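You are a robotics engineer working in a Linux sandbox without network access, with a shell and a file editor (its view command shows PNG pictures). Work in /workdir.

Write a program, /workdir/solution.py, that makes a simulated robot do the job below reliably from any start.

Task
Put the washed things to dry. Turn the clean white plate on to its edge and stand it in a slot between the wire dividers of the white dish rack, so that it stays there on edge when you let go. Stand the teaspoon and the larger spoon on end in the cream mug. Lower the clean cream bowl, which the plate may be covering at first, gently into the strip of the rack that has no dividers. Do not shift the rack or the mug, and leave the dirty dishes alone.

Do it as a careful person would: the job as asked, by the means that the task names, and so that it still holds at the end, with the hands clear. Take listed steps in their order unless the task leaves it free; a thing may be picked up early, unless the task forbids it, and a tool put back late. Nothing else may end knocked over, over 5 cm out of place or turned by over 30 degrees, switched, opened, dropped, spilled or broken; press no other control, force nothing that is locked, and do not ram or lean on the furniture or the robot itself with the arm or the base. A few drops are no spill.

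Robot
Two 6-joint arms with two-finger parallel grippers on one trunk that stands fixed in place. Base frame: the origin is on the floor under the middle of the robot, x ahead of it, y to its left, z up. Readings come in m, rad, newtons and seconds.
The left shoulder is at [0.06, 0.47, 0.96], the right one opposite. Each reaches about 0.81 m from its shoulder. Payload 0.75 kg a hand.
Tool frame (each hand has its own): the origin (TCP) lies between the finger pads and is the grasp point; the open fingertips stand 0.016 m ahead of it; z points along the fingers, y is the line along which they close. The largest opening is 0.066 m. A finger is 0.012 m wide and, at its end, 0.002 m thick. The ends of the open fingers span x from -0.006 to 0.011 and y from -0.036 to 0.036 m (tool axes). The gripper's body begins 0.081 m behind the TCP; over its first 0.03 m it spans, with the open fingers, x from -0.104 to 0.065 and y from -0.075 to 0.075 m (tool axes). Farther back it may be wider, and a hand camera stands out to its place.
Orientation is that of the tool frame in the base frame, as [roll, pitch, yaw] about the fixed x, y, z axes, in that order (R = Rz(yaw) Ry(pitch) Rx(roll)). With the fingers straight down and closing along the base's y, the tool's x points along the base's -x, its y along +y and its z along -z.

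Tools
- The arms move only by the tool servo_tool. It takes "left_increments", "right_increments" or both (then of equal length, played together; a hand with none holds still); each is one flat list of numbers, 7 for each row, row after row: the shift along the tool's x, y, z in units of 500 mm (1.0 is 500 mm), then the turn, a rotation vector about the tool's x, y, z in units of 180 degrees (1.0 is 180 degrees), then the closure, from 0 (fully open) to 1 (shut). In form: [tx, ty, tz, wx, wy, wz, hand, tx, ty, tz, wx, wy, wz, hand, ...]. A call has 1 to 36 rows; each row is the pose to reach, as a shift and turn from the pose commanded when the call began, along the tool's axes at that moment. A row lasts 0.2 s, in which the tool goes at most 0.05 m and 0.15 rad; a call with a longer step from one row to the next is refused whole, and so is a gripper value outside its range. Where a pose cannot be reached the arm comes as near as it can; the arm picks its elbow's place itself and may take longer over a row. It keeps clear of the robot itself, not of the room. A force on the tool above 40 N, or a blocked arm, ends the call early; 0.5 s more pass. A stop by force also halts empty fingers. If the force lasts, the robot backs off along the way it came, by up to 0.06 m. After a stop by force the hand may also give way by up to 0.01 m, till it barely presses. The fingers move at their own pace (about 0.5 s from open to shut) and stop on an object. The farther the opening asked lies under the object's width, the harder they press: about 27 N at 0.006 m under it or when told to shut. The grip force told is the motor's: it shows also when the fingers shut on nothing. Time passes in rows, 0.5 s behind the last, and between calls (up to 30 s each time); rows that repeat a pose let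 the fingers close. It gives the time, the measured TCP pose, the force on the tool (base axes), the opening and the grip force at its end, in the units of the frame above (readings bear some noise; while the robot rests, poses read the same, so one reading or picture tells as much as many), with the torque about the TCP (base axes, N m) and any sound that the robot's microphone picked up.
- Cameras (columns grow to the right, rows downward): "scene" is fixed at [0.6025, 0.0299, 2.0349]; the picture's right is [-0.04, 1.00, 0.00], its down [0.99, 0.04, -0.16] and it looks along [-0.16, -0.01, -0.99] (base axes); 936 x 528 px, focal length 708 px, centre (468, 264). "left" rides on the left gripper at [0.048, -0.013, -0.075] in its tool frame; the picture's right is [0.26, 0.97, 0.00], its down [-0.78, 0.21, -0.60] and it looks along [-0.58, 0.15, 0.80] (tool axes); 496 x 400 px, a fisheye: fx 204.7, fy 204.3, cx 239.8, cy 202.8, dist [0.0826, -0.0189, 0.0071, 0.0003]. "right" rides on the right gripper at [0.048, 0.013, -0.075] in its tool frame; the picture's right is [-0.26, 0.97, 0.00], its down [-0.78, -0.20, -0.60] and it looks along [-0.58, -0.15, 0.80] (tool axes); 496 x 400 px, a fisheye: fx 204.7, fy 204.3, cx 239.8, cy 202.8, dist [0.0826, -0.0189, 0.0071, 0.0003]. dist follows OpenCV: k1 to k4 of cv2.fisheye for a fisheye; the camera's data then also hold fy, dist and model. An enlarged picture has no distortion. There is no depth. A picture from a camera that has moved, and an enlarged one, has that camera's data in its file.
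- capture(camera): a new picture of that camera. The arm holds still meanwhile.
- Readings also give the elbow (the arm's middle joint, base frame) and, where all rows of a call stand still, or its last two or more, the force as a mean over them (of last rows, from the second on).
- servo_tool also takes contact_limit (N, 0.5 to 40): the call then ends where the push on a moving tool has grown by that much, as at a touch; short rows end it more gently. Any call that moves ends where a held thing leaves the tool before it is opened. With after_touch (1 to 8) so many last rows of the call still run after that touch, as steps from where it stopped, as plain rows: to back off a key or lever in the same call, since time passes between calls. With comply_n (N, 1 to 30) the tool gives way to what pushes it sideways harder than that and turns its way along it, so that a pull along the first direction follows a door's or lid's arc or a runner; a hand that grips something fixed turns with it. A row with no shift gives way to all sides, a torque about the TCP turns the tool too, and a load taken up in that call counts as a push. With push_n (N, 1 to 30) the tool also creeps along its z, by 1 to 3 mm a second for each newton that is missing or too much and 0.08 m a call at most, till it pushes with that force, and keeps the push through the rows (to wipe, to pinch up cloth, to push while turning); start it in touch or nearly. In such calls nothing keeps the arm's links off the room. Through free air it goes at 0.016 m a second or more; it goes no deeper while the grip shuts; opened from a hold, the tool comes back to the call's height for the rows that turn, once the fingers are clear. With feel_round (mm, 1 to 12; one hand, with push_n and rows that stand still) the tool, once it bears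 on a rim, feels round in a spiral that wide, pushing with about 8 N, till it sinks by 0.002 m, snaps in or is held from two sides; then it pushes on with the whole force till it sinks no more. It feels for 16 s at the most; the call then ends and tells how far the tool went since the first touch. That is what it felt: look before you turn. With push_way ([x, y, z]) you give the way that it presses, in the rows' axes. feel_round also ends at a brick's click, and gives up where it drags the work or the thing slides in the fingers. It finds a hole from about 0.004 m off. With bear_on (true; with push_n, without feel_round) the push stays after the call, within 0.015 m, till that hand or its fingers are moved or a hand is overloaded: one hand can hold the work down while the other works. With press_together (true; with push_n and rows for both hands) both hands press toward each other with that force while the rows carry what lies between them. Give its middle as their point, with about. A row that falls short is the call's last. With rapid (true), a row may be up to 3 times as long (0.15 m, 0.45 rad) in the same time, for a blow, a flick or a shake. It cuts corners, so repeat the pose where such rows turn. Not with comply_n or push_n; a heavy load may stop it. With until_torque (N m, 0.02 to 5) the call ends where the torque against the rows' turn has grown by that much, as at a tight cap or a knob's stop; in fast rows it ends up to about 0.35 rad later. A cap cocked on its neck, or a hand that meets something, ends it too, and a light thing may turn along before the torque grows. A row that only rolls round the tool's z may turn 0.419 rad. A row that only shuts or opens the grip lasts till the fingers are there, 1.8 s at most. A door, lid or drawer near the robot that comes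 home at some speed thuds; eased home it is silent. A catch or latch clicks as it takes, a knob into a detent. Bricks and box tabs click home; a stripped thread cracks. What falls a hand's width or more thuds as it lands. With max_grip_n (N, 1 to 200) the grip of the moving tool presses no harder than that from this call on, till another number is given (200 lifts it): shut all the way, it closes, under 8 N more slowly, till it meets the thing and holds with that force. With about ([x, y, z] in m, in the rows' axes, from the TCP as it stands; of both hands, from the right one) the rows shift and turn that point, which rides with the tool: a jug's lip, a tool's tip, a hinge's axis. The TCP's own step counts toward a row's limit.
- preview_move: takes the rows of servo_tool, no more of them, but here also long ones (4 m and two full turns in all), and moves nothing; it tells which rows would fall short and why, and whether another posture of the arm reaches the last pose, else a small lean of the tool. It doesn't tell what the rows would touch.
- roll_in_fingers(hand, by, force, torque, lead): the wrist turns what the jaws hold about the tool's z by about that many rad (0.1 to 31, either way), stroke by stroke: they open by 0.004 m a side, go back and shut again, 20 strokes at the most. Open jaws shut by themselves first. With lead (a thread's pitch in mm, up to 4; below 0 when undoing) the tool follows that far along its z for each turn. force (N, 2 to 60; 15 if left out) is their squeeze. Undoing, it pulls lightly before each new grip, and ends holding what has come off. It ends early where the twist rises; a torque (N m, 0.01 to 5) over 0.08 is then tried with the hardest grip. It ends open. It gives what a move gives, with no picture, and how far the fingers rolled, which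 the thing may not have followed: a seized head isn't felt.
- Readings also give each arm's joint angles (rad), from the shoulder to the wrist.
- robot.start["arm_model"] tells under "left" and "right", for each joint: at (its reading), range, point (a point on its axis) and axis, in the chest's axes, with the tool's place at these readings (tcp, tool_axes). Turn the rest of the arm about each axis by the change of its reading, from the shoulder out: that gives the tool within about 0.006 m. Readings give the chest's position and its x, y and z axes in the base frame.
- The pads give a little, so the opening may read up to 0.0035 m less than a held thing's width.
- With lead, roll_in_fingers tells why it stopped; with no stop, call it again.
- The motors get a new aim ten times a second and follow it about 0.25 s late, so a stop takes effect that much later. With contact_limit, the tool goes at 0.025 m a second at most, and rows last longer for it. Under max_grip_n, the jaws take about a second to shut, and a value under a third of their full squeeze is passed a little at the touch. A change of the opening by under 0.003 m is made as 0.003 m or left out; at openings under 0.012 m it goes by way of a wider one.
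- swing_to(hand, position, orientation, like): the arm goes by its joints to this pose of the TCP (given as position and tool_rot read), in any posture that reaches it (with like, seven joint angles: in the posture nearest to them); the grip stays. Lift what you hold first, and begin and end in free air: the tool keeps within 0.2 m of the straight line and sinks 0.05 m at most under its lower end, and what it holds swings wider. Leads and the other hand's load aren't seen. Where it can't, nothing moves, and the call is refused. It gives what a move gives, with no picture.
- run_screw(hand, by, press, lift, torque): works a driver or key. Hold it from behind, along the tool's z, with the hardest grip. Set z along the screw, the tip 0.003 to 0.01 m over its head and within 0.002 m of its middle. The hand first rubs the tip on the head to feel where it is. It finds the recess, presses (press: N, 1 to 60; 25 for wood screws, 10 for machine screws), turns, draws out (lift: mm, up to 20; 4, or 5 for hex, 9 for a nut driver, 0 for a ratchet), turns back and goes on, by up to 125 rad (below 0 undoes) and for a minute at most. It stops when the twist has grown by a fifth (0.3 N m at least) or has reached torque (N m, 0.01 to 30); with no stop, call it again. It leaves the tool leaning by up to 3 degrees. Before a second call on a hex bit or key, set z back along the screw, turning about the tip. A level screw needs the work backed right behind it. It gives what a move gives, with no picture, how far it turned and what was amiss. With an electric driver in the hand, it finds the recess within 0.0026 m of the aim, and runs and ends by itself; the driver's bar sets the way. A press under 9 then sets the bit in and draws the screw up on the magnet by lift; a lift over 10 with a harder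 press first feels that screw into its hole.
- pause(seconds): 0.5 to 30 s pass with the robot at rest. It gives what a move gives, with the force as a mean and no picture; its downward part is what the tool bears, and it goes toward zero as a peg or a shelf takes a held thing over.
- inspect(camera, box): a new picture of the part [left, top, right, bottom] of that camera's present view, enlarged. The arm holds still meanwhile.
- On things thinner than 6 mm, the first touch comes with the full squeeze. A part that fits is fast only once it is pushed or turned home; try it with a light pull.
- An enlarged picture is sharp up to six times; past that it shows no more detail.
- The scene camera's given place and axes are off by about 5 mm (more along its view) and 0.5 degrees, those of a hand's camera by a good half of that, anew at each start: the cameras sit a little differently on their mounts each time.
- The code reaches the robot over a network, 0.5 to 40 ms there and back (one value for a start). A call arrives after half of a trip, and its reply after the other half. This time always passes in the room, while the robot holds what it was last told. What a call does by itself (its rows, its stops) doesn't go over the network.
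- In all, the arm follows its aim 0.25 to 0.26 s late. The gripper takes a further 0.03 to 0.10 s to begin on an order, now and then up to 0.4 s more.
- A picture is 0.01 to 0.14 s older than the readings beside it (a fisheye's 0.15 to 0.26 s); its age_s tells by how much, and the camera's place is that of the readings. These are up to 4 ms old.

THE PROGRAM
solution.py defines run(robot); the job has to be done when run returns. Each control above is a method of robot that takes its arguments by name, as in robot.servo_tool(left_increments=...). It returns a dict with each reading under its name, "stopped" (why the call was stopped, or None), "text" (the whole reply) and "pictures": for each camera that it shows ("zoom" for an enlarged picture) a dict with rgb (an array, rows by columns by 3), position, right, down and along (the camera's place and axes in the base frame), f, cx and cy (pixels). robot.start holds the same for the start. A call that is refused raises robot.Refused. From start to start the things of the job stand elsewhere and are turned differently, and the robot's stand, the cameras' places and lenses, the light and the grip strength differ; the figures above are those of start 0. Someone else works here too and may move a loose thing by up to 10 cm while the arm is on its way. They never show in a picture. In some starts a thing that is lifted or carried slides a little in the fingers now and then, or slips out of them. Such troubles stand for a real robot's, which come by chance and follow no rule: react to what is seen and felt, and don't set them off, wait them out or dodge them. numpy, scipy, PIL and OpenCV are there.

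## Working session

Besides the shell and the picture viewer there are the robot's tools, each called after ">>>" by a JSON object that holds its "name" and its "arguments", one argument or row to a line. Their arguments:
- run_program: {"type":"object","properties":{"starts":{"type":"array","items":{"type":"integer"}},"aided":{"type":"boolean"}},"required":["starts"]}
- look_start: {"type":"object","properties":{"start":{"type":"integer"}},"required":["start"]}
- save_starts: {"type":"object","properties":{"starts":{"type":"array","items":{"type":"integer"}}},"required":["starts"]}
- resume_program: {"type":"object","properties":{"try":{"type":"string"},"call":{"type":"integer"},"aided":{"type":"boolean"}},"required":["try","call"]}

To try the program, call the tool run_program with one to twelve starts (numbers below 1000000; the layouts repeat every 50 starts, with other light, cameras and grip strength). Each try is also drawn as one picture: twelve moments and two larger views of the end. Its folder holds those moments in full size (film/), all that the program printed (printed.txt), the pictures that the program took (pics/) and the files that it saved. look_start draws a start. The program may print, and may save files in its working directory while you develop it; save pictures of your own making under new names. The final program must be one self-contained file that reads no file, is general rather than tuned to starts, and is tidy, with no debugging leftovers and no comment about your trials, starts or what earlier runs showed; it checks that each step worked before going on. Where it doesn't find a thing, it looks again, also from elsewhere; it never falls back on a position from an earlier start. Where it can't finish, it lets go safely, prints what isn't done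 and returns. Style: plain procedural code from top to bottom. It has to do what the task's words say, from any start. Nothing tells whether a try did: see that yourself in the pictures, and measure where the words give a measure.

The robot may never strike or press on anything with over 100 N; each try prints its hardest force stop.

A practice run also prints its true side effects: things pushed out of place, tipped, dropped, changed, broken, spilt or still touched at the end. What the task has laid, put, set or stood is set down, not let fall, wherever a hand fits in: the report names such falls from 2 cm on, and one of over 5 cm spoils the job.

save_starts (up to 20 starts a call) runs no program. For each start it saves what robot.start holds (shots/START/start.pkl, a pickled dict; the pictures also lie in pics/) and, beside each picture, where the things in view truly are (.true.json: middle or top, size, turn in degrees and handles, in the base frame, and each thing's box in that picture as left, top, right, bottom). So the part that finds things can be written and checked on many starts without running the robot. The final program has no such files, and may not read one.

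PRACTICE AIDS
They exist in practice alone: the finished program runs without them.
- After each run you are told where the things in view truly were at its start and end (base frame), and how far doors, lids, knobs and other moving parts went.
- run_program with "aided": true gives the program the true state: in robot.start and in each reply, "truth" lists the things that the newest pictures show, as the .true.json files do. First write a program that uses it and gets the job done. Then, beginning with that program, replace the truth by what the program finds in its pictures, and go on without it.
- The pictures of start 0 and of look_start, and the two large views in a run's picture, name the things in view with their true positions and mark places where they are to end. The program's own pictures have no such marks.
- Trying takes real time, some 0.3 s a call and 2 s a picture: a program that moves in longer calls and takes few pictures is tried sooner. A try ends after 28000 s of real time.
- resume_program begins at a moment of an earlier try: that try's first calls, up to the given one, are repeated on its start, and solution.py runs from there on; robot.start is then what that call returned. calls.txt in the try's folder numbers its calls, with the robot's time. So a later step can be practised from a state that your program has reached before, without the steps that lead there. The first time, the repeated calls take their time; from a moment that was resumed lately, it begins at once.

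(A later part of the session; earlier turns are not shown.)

```bash
cd /workdir && cat src/1_base.py src/0_shapes.py src/2_plan.py
```

```text
"""Puts the washed things to dry: plate on edge in the rack, spoons in the mug, bowl in the rack.

Things are found by fitting outlines to pictures. The rack's wires tell where a camera truly is,
which corrects the arm's readings. Grips, resting places and routes are searched for against a
model of the hand and of the things. Poses are 4 x 4 matrices, lengths metres, angles radians.
"""
from functools import cache, partial
from types import SimpleNamespace

import cv2
import numpy as np
from scipy.spatial.transform import Rotation

X, Y, Z = 0, 1, 2
DEG = np.pi / 180
COUNTER = 0.9
RANDOM = np.random.default_rng(0)


class Trouble(Exception):
    """A step did not work."""


# ---------------------------------------------------------------------------------- geometry

def shift(x=0.0, y=0.0, z=0.0):
    offset = np.stack(np.broadcast_arrays(x, y, z), -1)
    pose = np.tile(np.eye(4), offset.shape[:-1] + (1, 1))
    pose[..., :3, 3] = offset
    return pose


def turn(axis, angle):
    i, j = (axis + 1) % 3, (axis + 2) % 3
    pose = np.tile(np.eye(4), np.shape(angle) + (1, 1))
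    pose[..., i, i] = pose[..., j, j] = np.cos(angle)
    pose[..., j, i], pose[..., i, j] = np.sin(angle), -np.sin(angle)
    return pose


def nudge(pose, step):
    """The pose shifted by step[:3] and turned about its own origin by step[3:], in base axes."""
    spin = Rotation.from_rotvec(step[..., 3:]).as_matrix() @ pose[..., :3, :3]
    moved = shift(*(pose[..., :3, 3] + step[..., :3]).T)
    moved[..., :3, :3] = spin
    return moved


def difference(pose, other):
    """The step that nudges the other pose on to this one."""
    spin = Rotation.from_matrix(pose[:3, :3] @ other[:3, :3].T).as_rotvec()
    return np.r_[pose[:3, 3] - other[:3, 3], spin]


def carry(pose, points):
    return points @ pose[..., :3, :3].swapaxes(-1, -2) + pose[..., None, :3, 3]


def length(vectors):
    return np.linalg.norm(vectors, axis=-1)


def excess(value):
    return np.maximum(value, 0)


def search(cost, low, high, tries=600, rounds=40, size=40):
    """Differential evolution: the cheapest parameters between low and high, and their cost."""
    pool = RANDOM.uniform(low, high, (tries, len(low)))
    pool[0] = (np.array(low) + high) / 2
    value = np.concatenate([cost(part.T) for part in np.array_split(pool, 1 + tries // 300)])
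    keep = np.argsort(value)[:size]
    pool, value = pool[keep], value[keep]
    for _ in range(rounds):
        leaders = pool[RANDOM.choice(np.argsort(value)[:size // 5], size)]
        one, two = pool[RANDOM.integers(size, size=(2, size))]
        trial = pool + RANDOM.uniform(0.3, 0.9, (size, 1)) * (leaders - pool + one - two)
        trial = np.clip(trial, low, high)
        tried = cost(trial.T)
        better = tried < value
        pool[better], value[better] = trial[better], tried[better]
    return pool[value.argmin()], value.min()


# ---------------------------------------------------------------------------------- the arms

UPPER_ARM, ELBOW_OFFSET = np.hypot(0.06, 0.3), np.arctan2(0.06, 0.3)
FOREARM, HAND, WIDEST = 0.3, 0.1997, 0.066
LOWEST = np.array([-2.9, -1.6, 0.55, -2.9, 0.3, -2.9])
HIGHEST = np.array([2.9, 1.15, 3.0, 2.9, 2.08, 2.9])
# An arm's error is an offset for each joint and a shift of the shoulder.
NO_ERROR = np.zeros(9)
LIKELY_ERROR = np.r_[[0.5 * DEG] * 3, [2.2 * DEG] * 3, 0.01, 0.01, 0.004]

# Balls (x, y, z, radius) that fill a finger, from its inner face, and the rest of the hand.
FINGER = np.array([(0, .0015, .0135, .0025), (.007, .0015, .0135, .0025), (.004, .004, .001, .007),
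                   (.0045, .007, -.012, .01), (.004, .011, -.028, .014), (.004, .013, -.045, .018),
                   (.003, .014, -.065, .022)])
PALM = np.array([(x, y, -.093, .022) for x in (-.017, .014) for y in (-.056, -.028, 0, .028, .056)]
                + [(x, y, -.083, .01) for x in (-.026, 0, .023) for y in (-.068, .068)]
                + [(-.087, 0, -.117, .036), (-.05, 0, -.12, .03), (.052, -.013, -.08, .018),
                   (.052, .013, -.08, .018), (.045, 0, -.11, .025)]
                + [(0, 0, z, .04) for z in (-.13, -.165, -.2, -.235)])


def forward(arm, joints, error=NO_ERROR):
    """The forearm's frame at the elbow and the tool's pose for joint readings (..., 6)."""
    base, lift, bend, twist, pitch, roll = np.moveaxis(joints + error[:6], -1, 0)
    upper_arm = shift(*arm.shoulder + error[6:]) @ turn(Z, base) @ turn(Y, lift)
    elbow = upper_arm @ shift(0.06, 0, 0.3) @ turn(Y, bend)
    wrist = elbow @ shift(z=FOREARM) @ turn(Z, twist) @ turn(Y, pitch) @ turn(Z, roll)
    return elbow, wrist @ shift(z=HAND)


def solve(arm, tool, error=NO_ERROR):
    """The joint readings for a tool pose. Out of reach, the elbow overshoots its limit."""
    wrist = tool[..., :3, 3] - HAND * tool[..., :3, 2]
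    x, y, z = np.moveaxis(wrist - arm.shoulder - error[6:], -1, 0)
    span = (x * x + y * y + z * z - UPPER_ARM ** 2 - FOREARM ** 2) / (2 * UPPER_ARM * FOREARM)
    fold = np.arccos(np.clip(span, -1, 1))
    base, bend = np.arctan2(y, x), fold + ELBOW_OFFSET
    lift = np.arctan2(np.hypot(x, y), z) - ELBOW_OFFSET
    lift = lift - np.arctan2(FOREARM * np.sin(fold), UPPER_ARM + FOREARM * np.cos(fold))
    rest = turn(Y, -lift - bend) @ turn(Z, -base) @ tool
    twist = np.arctan2(rest[..., 1, 2], rest[..., 0, 2])
    pitch = np.arccos(np.clip(rest[..., 2, 2], -1, 1))
    roll = np.arctan2(rest[..., 2, 1], -rest[..., 2, 0])
    return np.stack([base, lift, bend - excess(span - 1), twist, pitch, roll], -1) - error[:6]


def hand_balls(opening):
    finger = FINGER + [0, opening / 2, 0, 0]
    return np.vstack([finger, finger * [1, -1, 1, 1], PALM])


def take_reading(arm, reply):
    arm.read = shift(*reply[arm.side + "_position"])
    arm.read[:3, :3] = Rotation.from_euler("xyz", reply[arm.side + "_tool_rot"]).as_matrix()
    arm.width, arm.support = reply[arm.side + "_gripper_width"], reply[arm.side + "_wrist_force"][Z]


def true_pose(arm):
    return forward(arm, solve(arm, arm.read), arm.error)[1]


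def learn_error(arm, hand):
    """Changes the arm's error in the likeliest way that explains a sighting of the hand."""
    joints, believed = solve(arm, arm.read), true_pose(arm)
    slope = np.array([difference(forward(arm, joints, arm.error + probe)[1], believed)
                      for probe in 0.01 * np.diag(LIKELY_ERROR)]).T / 0.01
    arm.error = arm.error + LIKELY_ERROR * (np.linalg.pinv(slope) @ difference(hand, believed))


def follow(arm, poses):
    """Commands these tool poses one after the other."""
    for first in range(0, len(poses), 18):
        part = poses[first:first + 18]
        rows = np.linalg.inv(arm.aim) @ part
        rows = np.c_[rows[:, :3, 3] / 0.5, Rotation.from_matrix(rows[:, :3, :3]).as_rotvec() / np.pi,
                     np.full(len(part), 1 - arm.opening / WIDEST)]
        reply = arm.robot.servo_tool(**{arm.side + "_increments": rows.ravel().tolist()})
        take_reading(arm, reply)
        arm.aim = part[-1]
        if reply["stopped"] or "out of reach" in reply["text"]:
            arm.aim = arm.read
            raise Trouble(f"the {arm.side} arm {reply['stopped'] or 'fell short'}")


def joints_for(arm, pose):
    """The joint readings that bring the hand to a true pose, or as near to it as is safe."""
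    return np.clip(solve(arm, pose, arm.error), LOWEST - 0.1, HIGHEST + 0.1)


def stepped(start, step, stride):
    count = int(max(length(step[:3]) / stride, length(step[3:]) / 0.08)) + 1
    return nudge(start, np.outer(np.arange(1, count + 1) / count, step))


def slide(arm, goal, stride=0.02):
    """Moves straight to a true pose. The soft arm trails its command, so it goes by the reading."""
    follow(arm, stepped(arm.aim, difference(forward(arm, joints_for(arm, goal))[1], arm.read), stride))


def creep(arm, way, stride, touch=0, play=0):
    """Feels its way through true poses, stride millimetres at a time, till they end or it is held up.

    Friction alone can stall the arm for some steps, so only on the last millimetres, where a touch
    is expected, does it stop at the first sign of one. Once held up, it stops pressing. Toward the
    end it lets itself be guided off its way by some play, so as not to shove what guides it.
    """
    legs = zip([true_pose(arm), *way], way)
    path = np.vstack([stepped(start, difference(end, start), 0.001) for start, end in legs])
    done = stalls = 0
    while done < len(path) - 2:
        support = arm.support
        slack = np.repeat([play, 4 * play], 3) * (len(path) - done < 2 * touch)
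        guided = np.clip(difference(true_pose(arm), path[done]), -slack, slack)
        slide(arm, nudge(path[min(done + stride, len(path) - 1)], guided))
        nearest = length(path[:, :3, 3] - true_pose(arm)[:3, 3]).argmin()
        done, stalls = max(done, nearest), stalls + 1 if nearest < done + stride / 3 else 0
        touches = len(path) - done < touch and (stalls > 1 or arm.support > support + 8)
        if touches or stalls > 6 or arm.support > 20:
            return follow(arm, stepped(arm.aim, difference(arm.read, arm.aim), 0.02))


def set_grip(arm, opening):
    arm.opening = opening
    follow(arm, np.array([arm.aim] * 3))


# ---------------------------------------------------------------------------------- the things
# Frames: the rack's and the mug's lie on the counter under their middles, x toward the dividers or
# the handle. The plate's and the bowl's lie in the middle of the rim, z out of the hollow. A
# spoon's lies on the counter under its middle, x toward its bowl.

def strokes(corners, spacing):
    """A line through corners, cut into short strokes (count, 2, 3)."""
    corners = np.array(corners, float)
    run = np.r_[0, length(np.diff(corners, axis=0)).cumsum()]
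    cuts = np.linspace(0, run[-1], int(run[-1] / spacing) + 2)
    points = np.stack([np.interp(cuts, run, column) for column in corners.T], -1)
    return np.stack([points[:-1], points[1:]], 1)


def ring(radius, z, count):
    angle = np.linspace(0, 2 * np.pi, count + 1)
    points = np.c_[radius * np.cos(angle), radius * np.sin(angle), np.full(count + 1, z)]
    return np.stack([points[:-1], points[1:]], 1)


def rack_wires():
    wires = []
    for a, b, z in ((.157, .207, .122), (.1553, .2052, .073), (.1518, .2017, .022)):
        for side in (-1, 1):
            wires += [strokes([(side * a, -.18, z), (side * a, .18, z)], .03),
                      strokes([(-.13, side * b, z), (.13, side * b, z)], .02)]
    wires += [strokes([(a, -.19, .0184), (a, .19, .0184)], .05) for a in (-.088, -.003, .099)]
    for b in np.r_[-.175, -.145, DIVIDERS]:
        wires.append(strokes([(-.135, b, .0214), (.135, b, .0214)], .05))
        wires += [strokes([(side * .1506, b, .035), (side * .1566, b, .115)], .05) for side in (-1, 1)]
    for b in DIVIDERS:
        wires.append(strokes([(.015, b - .0045, .096), (.081, b - .0045, .096)], .025))
        wires += [strokes([(a, b - .0003, .03), (a, b - .0027, .075)], .05) for a in (-.003, .099)]
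    return np.vstack(wires)


def spoon_outline(scale):
    """The edges of a spoon's handle and of its bowl."""
    along, height, half_width = SPOON_SHAPE.T * scale
    sides = [np.c_[along, side * half_width, height] for side in (1, -1)]
    neck = half_width[1:].argmin() + 1
    handle = np.vstack([sides[0][neck::-1], sides[1][:neck + 1]])
    bowl = np.vstack([sides[0][neck + 1:], sides[1][:neck:-1]])
    return [strokes(handle, 0.005 * scale), strokes(bowl, 0.004 * scale)]


def spoon_probes(scale):
    """Points left of, on and right of a spoon's handle, and inside, near and round its bowl's rim."""
    along, height, half_width = SPOON_SHAPE.T * scale
    places = np.linspace(along[1], along[6], 24)
    handle = [np.c_[places, share * np.interp(places, along, half_width) + gap, np.interp(places, along, height)]
              for share, gap in ((-1, -0.005), (-0.5, 0), (0.5, 0), (1, 0.005))]
    bowl = [ring(1, 1, 24)[:, 0] * (scale * np.array([0.029 * share, 0.019 * share, z]) + [gap, gap, 0])
            + [0.065 * scale, 0, 0] for share, z, gap in ((0.45, 0.005, 0), (0.85, 0.011, 0), (1, 0.012, 0.004))]
    return np.array(handle + bowl)


DIVIDERS, DIVIDER_LEAN = -0.095 + 0.03 * np.arange(10), 3.2 * DEG
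RACK_FEET = np.array([(a, b, 0) for a in (-0.125, 0.125) for b in (-0.175, 0.175)])
# Place along the large spoon, height over the counter and half width.
SPOON_SHAPE = np.array([(-94.5, 2, 2.5), (-90.5, 2, 5), (-80, 2.5, 5.4), (-55, 4, 5.4), (-30, 8, 4.4),
                        (0, 13, 3.1), (27, 16, 2.3), (35, 14, 3.5), (40, 14, 11), (50, 13, 17.3),
                        (60, 12.5, 19.3), (70, 12, 18.7), (80, 11.5, 15.8), (90, 11, 9.3),
                        (94.5, 11, 3.5)]) / 1000
SPOON_SCALE = {"teaspoon": 0.74, "spoon": 1.0}
OUTLINES = {"rack": [rack_wires()],
            "plate": [ring(0.0995, -0.001, 90)],
            "bowl": [ring(0.0748, -0.002, 72)],
            "mug": [np.vstack([ring(0.0394, 0.094, 40), ring(0.0356, 0.094, 40)])],
            "teaspoon": spoon_outline(SPOON_SCALE["teaspoon"]),
            "spoon": spoon_outline(SPOON_SCALE["spoon"])}
MUG_HANDLE = np.vstack([strokes([(.045, y, .083), (.055, y, .082), (.066, y, .072), (.071, y, .055),
                                 (.066, y, .04)], 0.003) for y in (-0.007, 0.007)])
PROBES = {name: spoon_probes(scale) for name, scale in SPOON_SCALE.items()}


def filling(*rings):
    """Balls (x, y, z, radius) that stand for a round thing, from rings (radius, z, count, thickness)."""
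    return np.vstack([np.c_[ring(r, z, count)[:, 0], np.full(count, size)] for r, z, count, size in rings])


BALLS = {"plate": filling((.096, -.003, 24, .004), (.06, -.015, 8, .005)),
         "bowl": filling((.071, -.004, 20, .004), (.058, -.03, 12, .007), (.03, -.06, 6, .006)),
         "mug": filling((.036, .002, 12, .004), (.036, .092, 12, .004)),
         "rack": np.array([(a, b, z, .003) for a in np.linspace(-.16, .16, 5) for b in np.linspace(-.21, .21, 5)
                           for z in (.015, .125)]),
         **{name: scale * np.insert(SPOON_SHAPE[[0, 3, 5, 7, 10, 13]], 1, 0, axis=1)
            for name, scale in SPOON_SCALE.items()}}


# ---------------------------------------------------------------------------------- planning

def solid(one, two):
    """Distance to the body that lies inside two surfaces which meet at right angles."""
    return np.hypot(excess(one), excess(two)) + np.minimum(np.maximum(one, two), 0)


def distance_to(name, x, y, z):
    """Distance from points, given in a thing's own frame, to that thing."""
    if name == "rack":
        outline = solid(abs(x) - 0.135, abs(y) - 0.185) - 0.02
        dividers = solid(solid(abs(x - 0.048) - 0.053, abs(y - 0.04) - 0.137), z - 0.099)
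        return np.minimum(solid(abs(outline) - 0.005, z - 0.125), dividers)
    if name == "mug":
        handle = solid(solid(abs(x - 0.058) - 0.02, abs(y) - 0.007), z - 0.088)
        return np.minimum(solid(abs(np.hypot(x, y) - 0.037) - 0.002, z - 0.095), handle)
    if name == "plate":
        return solid(np.hypot(x, y) - 0.1, abs(z + 0.01) - 0.01)
    if name == "bowl":
        return solid(np.hypot(x, y) - 0.075 - 0.3 * np.minimum(z, 0), abs(z + 0.034) - 0.034)
    along, height, half_width = SPOON_SHAPE.T * SPOON_SCALE[name]
    flat = solid(abs(x) - along[-1], abs(y) - np.interp(x, along, half_width))
    return solid(flat, abs(z - np.interp(x, along, height)) - 0.002)


def clearance(world, arm, points, skip):
    """Distance from points to the nearest thing, the other arm or the unexamined surroundings."""
    x, y, z = np.moveaxis(points, -1, 0)
    gap = solid(0.55 - x, COUNTER + 0.6 - z)
    if "room" not in skip:
        gap = np.minimum(gap, solid(np.minimum(world.left_limit - y, world.middle[X] + 0.3 - x), z - COUNTER - 0.28))
    if "counter" not in skip:
        gap = np.minimum(gap, z - COUNTER)
    for name, pose in world.things.items():
        if name not in skip and name != arm.holds:
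            local = carry(np.linalg.inv(pose), points)
            gap = np.minimum(gap, distance_to(name, *np.moveaxis(local, -1, 0)))
    for other in world.arms:
        column = np.hypot(x - other.shoulder[X], y - other.shoulder[Y]) - 0.05
        gap = np.minimum(gap, solid(column, z - other.shoulder[Z] - 0.03))
        if other is not arm:
            elbow = forward(other, solve(other, other.read))[0]
            for centre, radius in ((other.read @ shift(z=-0.11), 0.14), (elbow @ shift(z=0.22), 0.1),
                                   (elbow @ shift(z=0.05), 0.1)):
                gap = np.minimum(gap, length(points - centre[:3, 3]) - radius)
    return gap


def crowding(world, arm, tool, balls, margin, skip=()):
    """How far balls that ride on the tool come inside the margin round things. Near misses count more."""
    gap = (clearance(world, arm, carry(tool, balls[:, :3]), skip) - balls[:, 3]).min(-1)
    return excess(margin - gap) + 3 * excess(margin / 3 - gap)


def strain(world, arm, joints):
    """How far joint angles pass their limits or bring the forearm near things, in about metres."""
    forearm = np.array([(0, 0, z, 0.045) for z in (0.1, 0.17, 0.24)])
    beyond = (excess(LOWEST - joints) + excess(joints - HIGHEST)).sum(-1)
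    lift, bend = joints[..., 1], joints[..., 2]
    ahead = UPPER_ARM * np.sin(lift + ELBOW_OFFSET) + FOREARM * np.sin(lift + bend)
    overhead = 2 * excess(0.12 - ahead)  # With the wrist over the shoulder, the arm can turn inside out.
    return 0.15 * beyond + overhead + crowding(world, arm, forward(arm, joints, arm.error)[0], forearm, 0.02)


def posture_cost(world, arm, poses):
    """The cost of going straight through tool poses (steps, candidates, 4, 4)."""
    joints = solve(arm, np.array(poses), arm.error)
    jumps = excess(abs(np.diff(joints, axis=0)) - 0.7).sum((0, -1))
    effort = abs(joints[0] - solve(arm, arm.aim)).sum(-1)
    stretch = excess(1 - joints[..., 2]).max(0)  # A straight elbow turns friction into false force.
    return strain(world, arm, joints).max(0) + 0.02 * jumps + 0.0002 * effort + 0.08 * stretch ** 2


def outer_balls(arm):
    """The balls of the hand as it is, and of what it holds."""
    balls = hand_balls(max(arm.opening, arm.width))
    if not arm.holds:
        return balls
    load = BALLS[arm.holds]
    return np.vstack([balls, np.c_[carry(arm.grip, load[:, :3]), load[:, 3]]])


def plan_route(world, arm, goal):
    """Joint angles along a route to a true pose. It comes near to things only toward its ends."""
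    ends = np.array([solve(arm, arm.aim), joints_for(arm, goal)])
    balls, marks = outer_balls(arm), np.linspace(0, 1, 36)

    def route(bends, shares):
        waves = np.sin(shares[:, None] * np.pi * [1, 2])
        return ends[0] + shares[:, None] * (ends[1] - ends[0]) + waves @ bends.T.reshape(-1, 2, 6)

    def hazards(bends, margin):
        joints = route(bends, marks)
        tool = forward(arm, joints, arm.error)[1]
        near = crowding(world, arm, tool, balls, margin)
        return near + strain(world, arm, joints) + 2 * load_strain(arm.holds, arm.grip, tool)

    def cost(bends):
        return (hazards(bends, 0.045) ** 2).mean(-1) ** 0.5 + 0.002 * length(bends.T)

    def is_clear(bends, margin, stretch):
        found = hazards(bends, margin)[0]
        return np.all(found < np.maximum(found[0] * (marks < stretch), found[-1] * (marks > 1 - stretch)) + 0.005)

    best = np.zeros(12)
    if hazards(best, 0)[0, -1] > 0.05:
        raise Trouble(f"the {arm.side} arm has no room where it is to go")
    for reach, rounds in ((0.4, 50), (0.8, 100), (1.2, 150)):
        if is_clear(best, 0.03, 0.3):
            break
        limit = reach * np.r_[np.ones(6), np.full(6, 0.5)]
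        best = min(best, search(cost, -limit, limit, 600, rounds)[0], key=cost)
    if not is_clear(best, 0.008, 0.8):
        raise Trouble(f"the {arm.side} arm found no clear route")
    return route(best, np.linspace(0, 1, 400))[0]


def travel(world, arm, goal):
    """Goes through free air to a true pose, more slowly with a load."""
    joints = plan_route(world, arm, goal)
    poses = forward(arm, joints)[1]
    rows = np.maximum(length(np.diff(poses[:, :3, 3], axis=0)) / 0.04,
                      abs(np.diff(joints, axis=0)).sum(-1) / 0.14).cumsum() / (0.7 if arm.holds else 1)
    marks = np.linspace(0, rows[-1], int(rows[-1]) + 2)[1:]
    follow(arm, poses[np.r_[np.searchsorted(rows, marks[:-1]) + 1, -1, -1]])


def load_strain(name, grip, tool):
    """A plate twists between the pads unless it hangs under them; a bowl is kept upright."""
    if name == "plate":
        lever = tool[..., Z, X] * grip[..., Z, 3] - tool[..., Z, Z] * grip[..., X, 3]
        return excess(abs(lever) - 0.028)
    if name == "bowl":
        return 0.2 * excess(np.cos(20 * DEG) - (tool @ grip)[..., Z, Z])
    return np.zeros(tool.shape[:-2])


def look_over(world, arm, target, distance=0.36, slant=(0.0, 0.0)):
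    """Brings the hand's camera over a point, as near to the given slant as the arm can reach."""
    def pose(ahead, aside, back):
        pointing = turn(X, aside) @ turn(Y, np.pi - ahead)
        return shift(*target) @ pointing @ shift(-arm.mount[X, 3], 0, -arm.mount[Z, 3] - back)

    def cost(choice):
        ahead, aside, back = choice
        tool = pose(*choice)
        wish = np.hypot(ahead - slant[0], aside - slant[1]) + 4 * abs(back - distance)
        near = crowding(world, arm, tool, outer_balls(arm), 0.05)
        return posture_cost(world, arm, [tool]) + near + 0.005 * wish

    travel(world, arm, pose(*search(cost, [-0.3, -1.25, 0.2], [1.1, 1.25, 0.75], 600, 30)[0]))
```

```bash
cd /workdir && cat src/2b_moves.py src/3_see.py
```

```text
# The ranges from which a grip (place, tilt, lean, give, side) and a resting place (place, spin, roll,
# drop, side) are chosen. The sign of side chooses between two ways round. The plate is always taken
# so that the hand's camera sees its face.
ROUND, NONE, EITHER = (-4, 4), (0, 0), (-1, 1)
GRIP_RANGE = {"plate": [ROUND, (19.4 * DEG, 19.4 * DEG), (-10 * DEG, 10 * DEG), (0, 28 * DEG), NONE],
              "bowl": [ROUND, (13 * DEG, 17 * DEG), (-30 * DEG, 30 * DEG), NONE, EITHER],
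              "teaspoon": [(-0.04, 0.012), (-30 * DEG, 30 * DEG), (-35 * DEG, 45 * DEG), (-0.4, 0.4), EITHER],
              "spoon": [(-0.05, 0.018), (-30 * DEG, 30 * DEG), (-25 * DEG, 45 * DEG), (-0.3, 0.3), EITHER]}
REST_RANGE = {"plate": [(-0.49, 8.49), ROUND, (0, 12 * DEG), NONE, EITHER],
              "bowl": [(-0.49, 7.49), ROUND, NONE, NONE, NONE],
              "teaspoon": [(10 * DEG, 34 * DEG), ROUND, (-np.pi, np.pi), (0, 0.03), NONE],
              "spoon": [(10 * DEG, 24 * DEG), ROUND, (-np.pi, np.pi), (0, 0.03), NONE]}
# Along the strip, the bowl has most room before the first divider, and else midway between two.
BOWL_SPOTS = np.r_[-0.12, DIVIDERS[:7] + 0.012]
EASY_SPOON_GRIP = (-0.033, 0, 8 * DEG, 0, -1)
OPENING = {"plate": 0.036, "bowl": 0.036, "teaspoon": 0.022, "spoon": 0.027}
RELEASE = {**OPENING, "plate": 0.06}  # Let go, the plate leans over in its slot.


def grip_on(name, choice, shut=True):
    """The tool's pose in a thing's frame. As the fingers shut, the thing may give by an angle."""
    place, tilt, lean, give, side = choice
    give = 0 if shut else give
    way_round = turn(Z, np.where(side < 0, 0, np.pi))
    if name in SPOON_SCALE:
        dip = 0.016 * np.cos(lean) + 0.006 * abs(np.sin(lean)) + 0.01 * abs(np.sin(tilt))
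        aside = -0.005 * np.sin(tilt)  # The upper finger must touch first; the lower one would flip the spoon.
        return shift(place, aside) @ turn(Z, give) @ turn(X, tilt) @ shift(z=dip) @ turn(Y, np.pi - lean) @ way_round
    if name == "plate":
        rim = shift(-0.091, 0, -0.006) @ turn(Y, np.pi / 2 + tilt + give)
    else:
        rim = shift(-0.0715, 0, -0.007) @ turn(Y, np.pi - tilt)
    return turn(Z, place) @ rim @ turn(X, lean) @ turn(Z, np.pi / 2) @ way_round


def way_to_grip(name, pose, choice):
    """Tool poses before the thing, nearly on it, on it, a little over it and well over it."""
    tool = pose @ grip_on(name, choice, shut=False)
    before = tool @ shift(z=-0.07 if name == "plate" else -0.1)
    return np.array([before, tool @ shift(z=-0.03), tool, shift(z=0.04) @ tool, shift(z=0.085) @ tool])


def on_end(name, lean, roll):
    """A spoon's pose as it stands on the tip of its bowl and leans toward x."""
    tip, height, _ = SPOON_SHAPE[-1] * SPOON_SCALE[name]
    return turn(Y, lean + np.pi / 2) @ turn(X, roll + np.pi) @ shift(-tip, 0, -height)


def way_to_rest(world, name, choice):
    """The thing's poses over its resting place, on the way in and at rest."""
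    place, spin, roll, drop, side = choice
    if name == "plate":  # The rim enters in the middle of the slot, then makes room for the foot.
        slot = world.things["rack"] @ shift(0.044, DIVIDERS[0] + 0.015 + 0.03 * np.round(place), 0.024)
        slot = slot @ turn(X, DIVIDER_LEAN) @ turn(Z, np.where(side < 0, 0, np.pi))
        standing = shift(z=0.1) @ turn(X, -np.pi / 2) @ turn(Z, spin)
        return np.array([slot @ shift(0, aside, up) @ turn(X, -share * roll) @ standing
                         for aside, up, share in ((0, 0.088, 1), (0.001, 0.062, 0.8), (0.008, 0.025, 0), (0.009, 0, 0))])
    if name == "bowl":  # Tipped a little, its rim is under the rack's top wire before it fills the strip.
        spot = world.things["rack"] @ shift(0, BOWL_SPOTS[np.round(place).astype(int)], 0.092)
        return np.array([spot @ shift(across, 0, up) @ turn(Y, -tip * DEG) @ turn(Z, spin) for across, up, tip in
                         ((-0.074, 0.115, 12), (-0.075, 0.044, 12), (-0.0815, 0.031, 8), (-0.0805, 0.016, 0), (-0.08, 0, 0))])
    mug = shift(*world.things["mug"][:3, 3]) @ turn(Z, spin)
    return np.array([mug @ shift(ahead * np.tan(place), 0, up) @ on_end(name, place, roll)
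                     for ahead, up in ((-0.015, 0.125), (-0.02, 0.07), (drop - 0.035, drop + 0.012))])


def grip_cost(world, arm, name, pose, choice):
    place, tilt, lean, give, _ = choice
    way = way_to_grip(name, pose, choice)
    balls = hand_balls(OPENING[name])
    tips = balls[:, Z] > -0.02
    near = np.maximum(crowding(world, arm, way, balls[tips], 0.012, (name, "counter")),
                      crowding(world, arm, way, balls[~tips], 0.022, (name,)))
    cost = near.max(0) + 0.2 * near.mean(0) + posture_cost(world, arm, way) + 0.004 * lean ** 2 + 0.02 * abs(give)
    if name in SPOON_SCALE:  # Tilted fingertips hold only the spoon's high, narrow neck.
        height = np.interp(place, *SPOON_SHAPE.T[:2] * SPOON_SCALE[name])
        cost += 0.01 * tilt ** 2 + 4 * excess(0.004 + 0.016 * abs(np.sin(tilt)) - height)
        held = way[2] @ np.linalg.inv(grip_on(name, choice))
        cost += crowding(world, arm, held, BALLS[name], 0, (name, "counter"))
    return cost


def rest_cost(world, arm, name, grip, choice):
    """The grip is the thing's pose in the tool's frame."""
    place, _, roll, drop, _ = choice
    way = way_to_rest(world, name, choice)
    tools = way @ np.linalg.inv(grip)
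    tools = np.concatenate([shift(z=0.03) @ tools[:1], tools, tools[-1:] @ shift(z=-0.07)])
    near = crowding(world, arm, tools, hand_balls(RELEASE[name]), 0.018, (name,))
    load = crowding(world, arm, way, BALLS[name], 0.03, (name, "rack", "mug", "counter", *SPOON_SCALE))
    cost = near.max(0) + 0.2 * near.mean(0) + load.max(0) + load_strain(name, grip, tools).max(0)
    if name == "plate":  # The bowl will need a spot within reach, well away from the plate.
        spots = carry(world.things["rack"], shift(-0.079, BOWL_SPOTS)[:, :3, 3])
        aside = abs(carry(np.linalg.inv(way[-1]), spots)[..., Z])
        cost += 0.3 * (excess(length(spots - arm.shoulder) - 0.58) + excess(0.15 - aside)).min(-1)
        cost += 0.01 * roll + 0.003 * (abs(place - 4) > 3.5)
    if name == "bowl":
        cost += 0.004 * (place > 0.5)
    if name in SPOON_SCALE:  # With its back to the mug's wall, a spoon stays as it is put.
        cost += 0.003 * excess(abs(roll) - 40 * DEG)
    return cost + 0.15 * drop + excess(drop - 0.01) + posture_cost(world, arm, tools)


def rest_cost_from(world, arm, name, tool, choice):
    """What has been measured at one pose of the tool holds only near it, so straying from it costs."""
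    change = np.linalg.inv(tool) @ way_to_rest(world, name, choice)[0] @ np.linalg.inv(arm.grip)
    moved, turned = length(change[..., :3, 3]), Rotation.from_matrix(change[..., :3, :3]).magnitude()
    return rest_cost(world, arm, name, arm.grip, choice) + 0.3 * excess(moved - 0.02) + 0.05 * excess(turned - 0.15)


def spot_cost(world, spot):
    """A spoon is laid only on bare counter, no farther out than the rack and the mug stand."""
    patch = carry(spot, np.array([(x, y, 0) for x in np.linspace(-0.09, 0.09, 7) for y in (-0.02, 0.02)]))
    bare = np.median([sample(view.roomy, pixels_of(view, patch.reshape(-1, 14, 3))) for view in world.survey], 0)
    beyond = excess(world.middle[X] - 0.13 - patch[..., X]) + excess(patch[..., X] - world.things["mug"][X, 3] - 0.03)
    return 0.2 * excess(0.5 - bare).max(-1).reshape(spot.shape[:-2]) + beyond.max(-1)


def choose(cost, *ranges):
    """The best of a few searches, and its cost."""
    low, high = np.vstack(ranges).T
    return min((search(cost, low, high, 1500, 60) for _ in range(4)), key=lambda found: found[1])


def plan_grip(world, arm, name, may_detour):
    """A grip from which a thing can be put in its place. A spoon that lies too cramped for that
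    gets some other grip, and a roomier spot to be laid on first."""
    pose = world.things[name]

    def direct_cost(choice):
        grip = np.linalg.inv(grip_on(name, choice[:5]))
        return grip_cost(world, arm, name, pose, choice[:5]) + rest_cost(world, arm, name, grip, choice[5:])

    def spot_for(choice):
        return shift(choice[5], choice[6]) @ pose @ turn(Z, choice[7])

    def detour_cost(choice):
        spot = spot_for(choice)
        grips = ((pose, choice[:5]), (spot, choice[:5]), (spot, EASY_SPOON_GRIP))
        return 0.003 + spot_cost(world, spot) + sum(grip_cost(world, arm, name, *grip) for grip in grips)

    (choice, cost), spot = choose(direct_cost, GRIP_RANGE[name], REST_RANGE[name]), None
    if may_detour and name in SPOON_SCALE and cost > 0.007:
        detour, price = choose(detour_cost, GRIP_RANGE[name], [(-0.2, 0.2), (-0.25, 0.25), (-2, 2)])
        if price < cost:
            choice, cost, spot = detour, price, spot_for(detour)
    if cost > 0.1:
        raise Trouble(f"there is no room to take the {name}")
    return choice[:5], spot


# ---------------------------------------------------------------------------------- pictures

def make_view(picture, pose=None):
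    """A picture with its camera's pose, which by default is the one that the robot tells."""
    if pose is None:
        pose = shift(*picture["position"])
        axes = np.array([picture["right"], picture["down"], picture["along"]]).T
        pose[:3, :3] = Rotation.from_matrix(axes).as_matrix()
    return SimpleNamespace(picture=picture, image=picture["rgb"].astype(np.float32), pose=pose, fields={})


def project(view, points):
    """Pixels, as column + 1j * row, of points in the camera's frame."""
    lens = view.picture
    x, y, z = np.moveaxis(points.astype(np.float32), -1, 0)
    if lens.get("model") == "fisheye":
        radius = np.hypot(x, y) + 1e-9
        angle = np.arctan2(radius, z)
        scale = angle / radius * np.polyval(np.r_[lens["dist"][::-1], 1].astype(np.float32), angle * angle)
    else:
        scale = 1 / np.maximum(z, 1e-3)
    pixels = lens["f"] * x * scale + lens["cx"] - 0.5
    return (pixels + 1j * (lens.get("fy", lens["f"]) * y * scale + lens["cy"] - 0.5)).astype(np.complex64)


def pixels_of(view, points):
    return project(view, carry(np.linalg.inv(view.pose), points))


def sample(image, pixels):
    return cv2.remap(image, pixels.real.copy(), pixels.imag.copy(), cv2.INTER_LINEAR)


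def line_field(image, blur, wires):
    """Where edges, or bright wires, run: their direction at double angle, and what isn't dark."""
    smooth = cv2.GaussianBlur(image, (0, 0), blur)
    if wires:
        xx, yy, xy = (cv2.Sobel(smooth[..., 2], -1, *order) for order in ((2, 0), (0, 2), (1, 1)))
        lines = xx - yy + 2j * xy
        lines *= np.clip(-(xx + yy) / (abs(lines) + 1e-6) + 0.5, 0, 1)
    else:
        lines = -((cv2.Sobel(smooth, -1, 1, 0) + 1j * cv2.Sobel(smooth, -1, 0, 1)) ** 2).sum(-1)
        lines /= np.sqrt(abs(lines)) + 1e-6
    grey = image.mean(-1)
    lit = cv2.dilate(np.uint8(grey > 0.4 * np.percentile(grey, 90)), np.ones((7, 7))) > 0
    lines *= lit / (abs(lines) + 2 * np.median(abs(lines[lit])) + 1e-6) if lit.any() else 0
    return np.dstack([lines.real, lines.imag, lit]).astype(np.float32)


def agreement(view, outline, poses, blur=1.0):
    """How well an outline at each of these poses lies on the picture's lines, from 0 to 1."""
    kind = blur, outline is OUTLINES["rack"][0]
    if kind not in view.fields:
        view.fields[kind] = line_field(view.image, *kind)
    to_camera = (np.linalg.inv(view.pose) @ poses).reshape(-1, 4, 4).astype(np.float32)
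    ends = project(view, carry(to_camera, outline.reshape(-1, 3).astype(np.float32)))
    found = sample(view.fields[kind], (ends[:, ::2] + ends[:, 1::2]) / 2)
    way = (ends[:, 1::2] - ends[:, ::2]) ** 2
    match = (found[..., 0] * way.real + found[..., 1] * way.imag) / (abs(way) + 0.1)
    return match.sum(-1) / np.maximum(found[..., 2].sum(-1), 0.6 * len(outline))


def overlook(view, outline, pose, blur):
    """Wipes a thing's own lines out of what other outlines are compared with."""
    field = view.fields[blur, False] = line_field(view.image, blur, False)
    pixels = pixels_of(view, carry(pose, outline))
    width = 0.003 * view.picture["f"] / length(pose[:3, 3] - view.pose[:3, 3])
    cv2.polylines(field, np.int32(np.dstack([pixels.real, pixels.imag])), False, (0, 0, 0), int(width + 2 * blur))


def likeness(views, parts, blur, poses):
    """Agreement over several pictures, in which an outline's worst part counts most."""
    scores = np.mean([[agreement(view, part, poses, blur) for part in parts] for view in views], 0)
    return (scores.mean(0) + scores.min(0)) / 2


def openness(view, poses):
    """The cosine between the line of sight and the axis of a dish at each of these poses."""
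    local = np.linalg.inv(view.pose) @ poses
    return abs((local[..., :3, Z] * local[..., :3, 3]).sum(-1)) / length(local[..., :3, 3])


def mark_bare_counter(world, view):
    """Notes for each pixel how much it looks like bare counter. Rack and mug count as not bare."""
    grey = cv2.GaussianBlur(view.image, (0, 0), 0.6).mean(-1)
    usual = np.log(np.median(grey[grey >= 0.4 * np.percentile(grey, 90)]) + 12)
    local = np.log(cv2.medianBlur(np.uint8(grey), 61) + np.float32(12))
    odd = abs(np.log(grey + 12) - np.where(abs(local - usual) < 0.3, local, usual))
    view.bare = excess(1 - 2 * odd).astype(np.float32)
    for name in {"rack", "mug"} & set(world.things):
        points = carry(np.linalg.inv(view.pose) @ world.things[name], BALLS[name][:, :3])
        pixels = project(view, points[points[:, Z] > 0.02])
        if len(pixels):
            hull = cv2.convexHull(np.int32(np.clip(np.c_[pixels.real, pixels.imag], -1e4, 1e4)))
            cv2.fillConvexPoly(view.bare, hull, 0)
    view.roomy = cv2.blur(view.bare, (15, 15))


def spoon_likeness(view, name, poses):
    """How well a spoon lying at each of these poses explains the edges and the gap in the counter."""
    pixels = pixels_of(view, carry(poses.reshape(-1, 4, 4), PROBES[name].reshape(-1, 3)))
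    bare = 1 - sample(1 - view.bare, pixels).reshape(-1, 7, 24)  # Outside the picture it shows no spoon.
    thirds = bare[:, :4].reshape(-1, 4, 3, 8)
    handle = thirds[:, ::3].mean(-1).min(1) - thirds[:, 1:3].min(1).mean(-1)
    bowl = np.sort(bare[:, 6])[:, 12:].mean(-1) - bare[:, 4:6].mean(-1).max(1)
    contrast = np.c_[handle, bowl, bowl]
    return (contrast.mean(1) + contrast.min(1)) / 4 + likeness([view], OUTLINES[name], 1.0, poses) / 2


def difference_of(view, old, new):
    """A view that shows what has changed between two pictures."""
    return SimpleNamespace(picture=view.picture, image=new.image - old.image + 128, pose=view.pose, fields={})


def change_in(view, other, hand):
    """A view that is positive where it differs from the other one, negative where not, and 0 on the hand."""
    new, old = (np.log(cv2.GaussianBlur(each.image, (0, 0), 0.8) + 30) for each in (view, other))
    new -= np.median(new - old, (0, 1))
    nearest = np.clip(new, cv2.erode(old, np.ones((3, 3))), cv2.dilate(old, np.ones((3, 3))))
    change = np.minimum(5 * abs(new - nearest).max(-1), 1) - 0.4
    balls = hand_balls(0.006)
    for each in (view, other):
        centres = carry(np.linalg.inv(each.pose) @ hand, balls[:, :3])
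        sizes = each.picture["f"] * (balls[:, 3] + 0.003) / np.maximum(centres[:, Z], 0.02)
        for pixel, size in zip(project(each, centres), sizes):
            cv2.circle(change, (int(pixel.real), int(pixel.imag)), int(size), 0, -1)
    return SimpleNamespace(picture=view.picture, image=cv2.GaussianBlur(change, (0, 0), 1.5), pose=view.pose)


def cover(changes, name, poses):
    """How well a spoon at each of these poses covers what has changed, and no more."""
    points = carry(poses.reshape(-1, 4, 4), PROBES[name][:, ::2].reshape(-1, 3))
    found = np.mean([sample(view.image, pixels_of(view, points)) for view in changes], 0)
    return found.reshape(-1, 7, 12).mean(-1) @ [0, 0.25, 0.25, 0, 0.25, 0.25, -0.3]


def fit(score, poses_for, spread, tries=600, rounds=40, caution=0.03):
    """The best scoring pose of those that parameters within the spread give, and its score."""
    spread = np.array(spread)

    def cost(choice):
        return caution * ((choice.T / spread) ** 2).mean(-1) - score(poses_for(choice))

    pose = poses_for(search(cost, -spread, spread, tries, rounds)[0])
    return pose, score(pose)[0]


def scan(view, name, height, middle, reach):
    """The likeliest level poses of a thing within reach of a point, along x and along y."""
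    step = 0.004 if name == "rack" else 0.003
    count, border = int(2 * reach / step), int(length(np.vstack(OUTLINES[name])[..., :2]).max() / step) + 4
    offsets = step * np.arange(-border, count + border) - reach
    xs, ys = np.meshgrid(middle[X] + offsets, middle[Y] + offsets, indexing="ij")

    @cache
    def layer(z):
        pixels = pixels_of(view, np.dstack([xs, ys, np.full_like(xs, height + z)]))
        if name in SPOON_SCALE:
            return sample(cv2.GaussianBlur(view.bare, (0, 0), 1), pixels)
        field = line_field(sample(cv2.GaussianBlur(view.image, (0, 0), 0.8), pixels), 0.8, name == "rack")
        return field[..., 0] + 1j * field[..., 1]

    def mean_at(points, weights):
        cells = np.round(points[:, :2] / step).astype(int) + border
        return sum((layer(round(z / 0.006) * 0.006)[i:i + count, j:j + count] * weight).real
                   for (i, j), z, weight in zip(cells, points[:, Z], weights)) / len(points)

    def score_at(yaw):
        if name in SPOON_SCALE:
            bare = [mean_at(row[::2], np.ones(12, np.float32)) for row in carry(turn(Z, yaw), PROBES[name])]
            handle = np.minimum(bare[0], bare[3]) - (bare[1] + bare[2]) / 2
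            bowl = 0.3 + 0.6 * bare[6] - (bare[4] + bare[5]) / 2
            return (handle + bowl) / 2 + np.minimum(handle, bowl)
        outline = OUTLINES[name][0]
        level = carry(turn(Z, yaw), outline[abs(outline[:, 1, Z] - outline[:, 0, Z]) < 0.003][::2])
        way = level[:, 1] - level[:, 0]
        return mean_at(level.mean(1), np.exp(-2j * np.arctan2(way[:, X], way[:, Y])).astype(np.complex64))

    yaws = np.arange(0, 360, {"rack": 2, "teaspoon": 4, "spoon": 3}.get(name, 360)) * DEG
    scores = np.array([score_at(yaw) for yaw in yaws])
    best = scores.max(0)
    peaks = np.argwhere((best == cv2.dilate(best, np.ones((5, 5)))) & (best > 0))
    peaks = peaks[np.argsort(-best[tuple(peaks.T)])[:8 if name in SPOON_SCALE else 4]]
    return [shift(*middle[:2] + step * peak - reach, height) @ turn(Z, yaws[scores[:, peak[0], peak[1]].argmax()])
            for peak in peaks]
```

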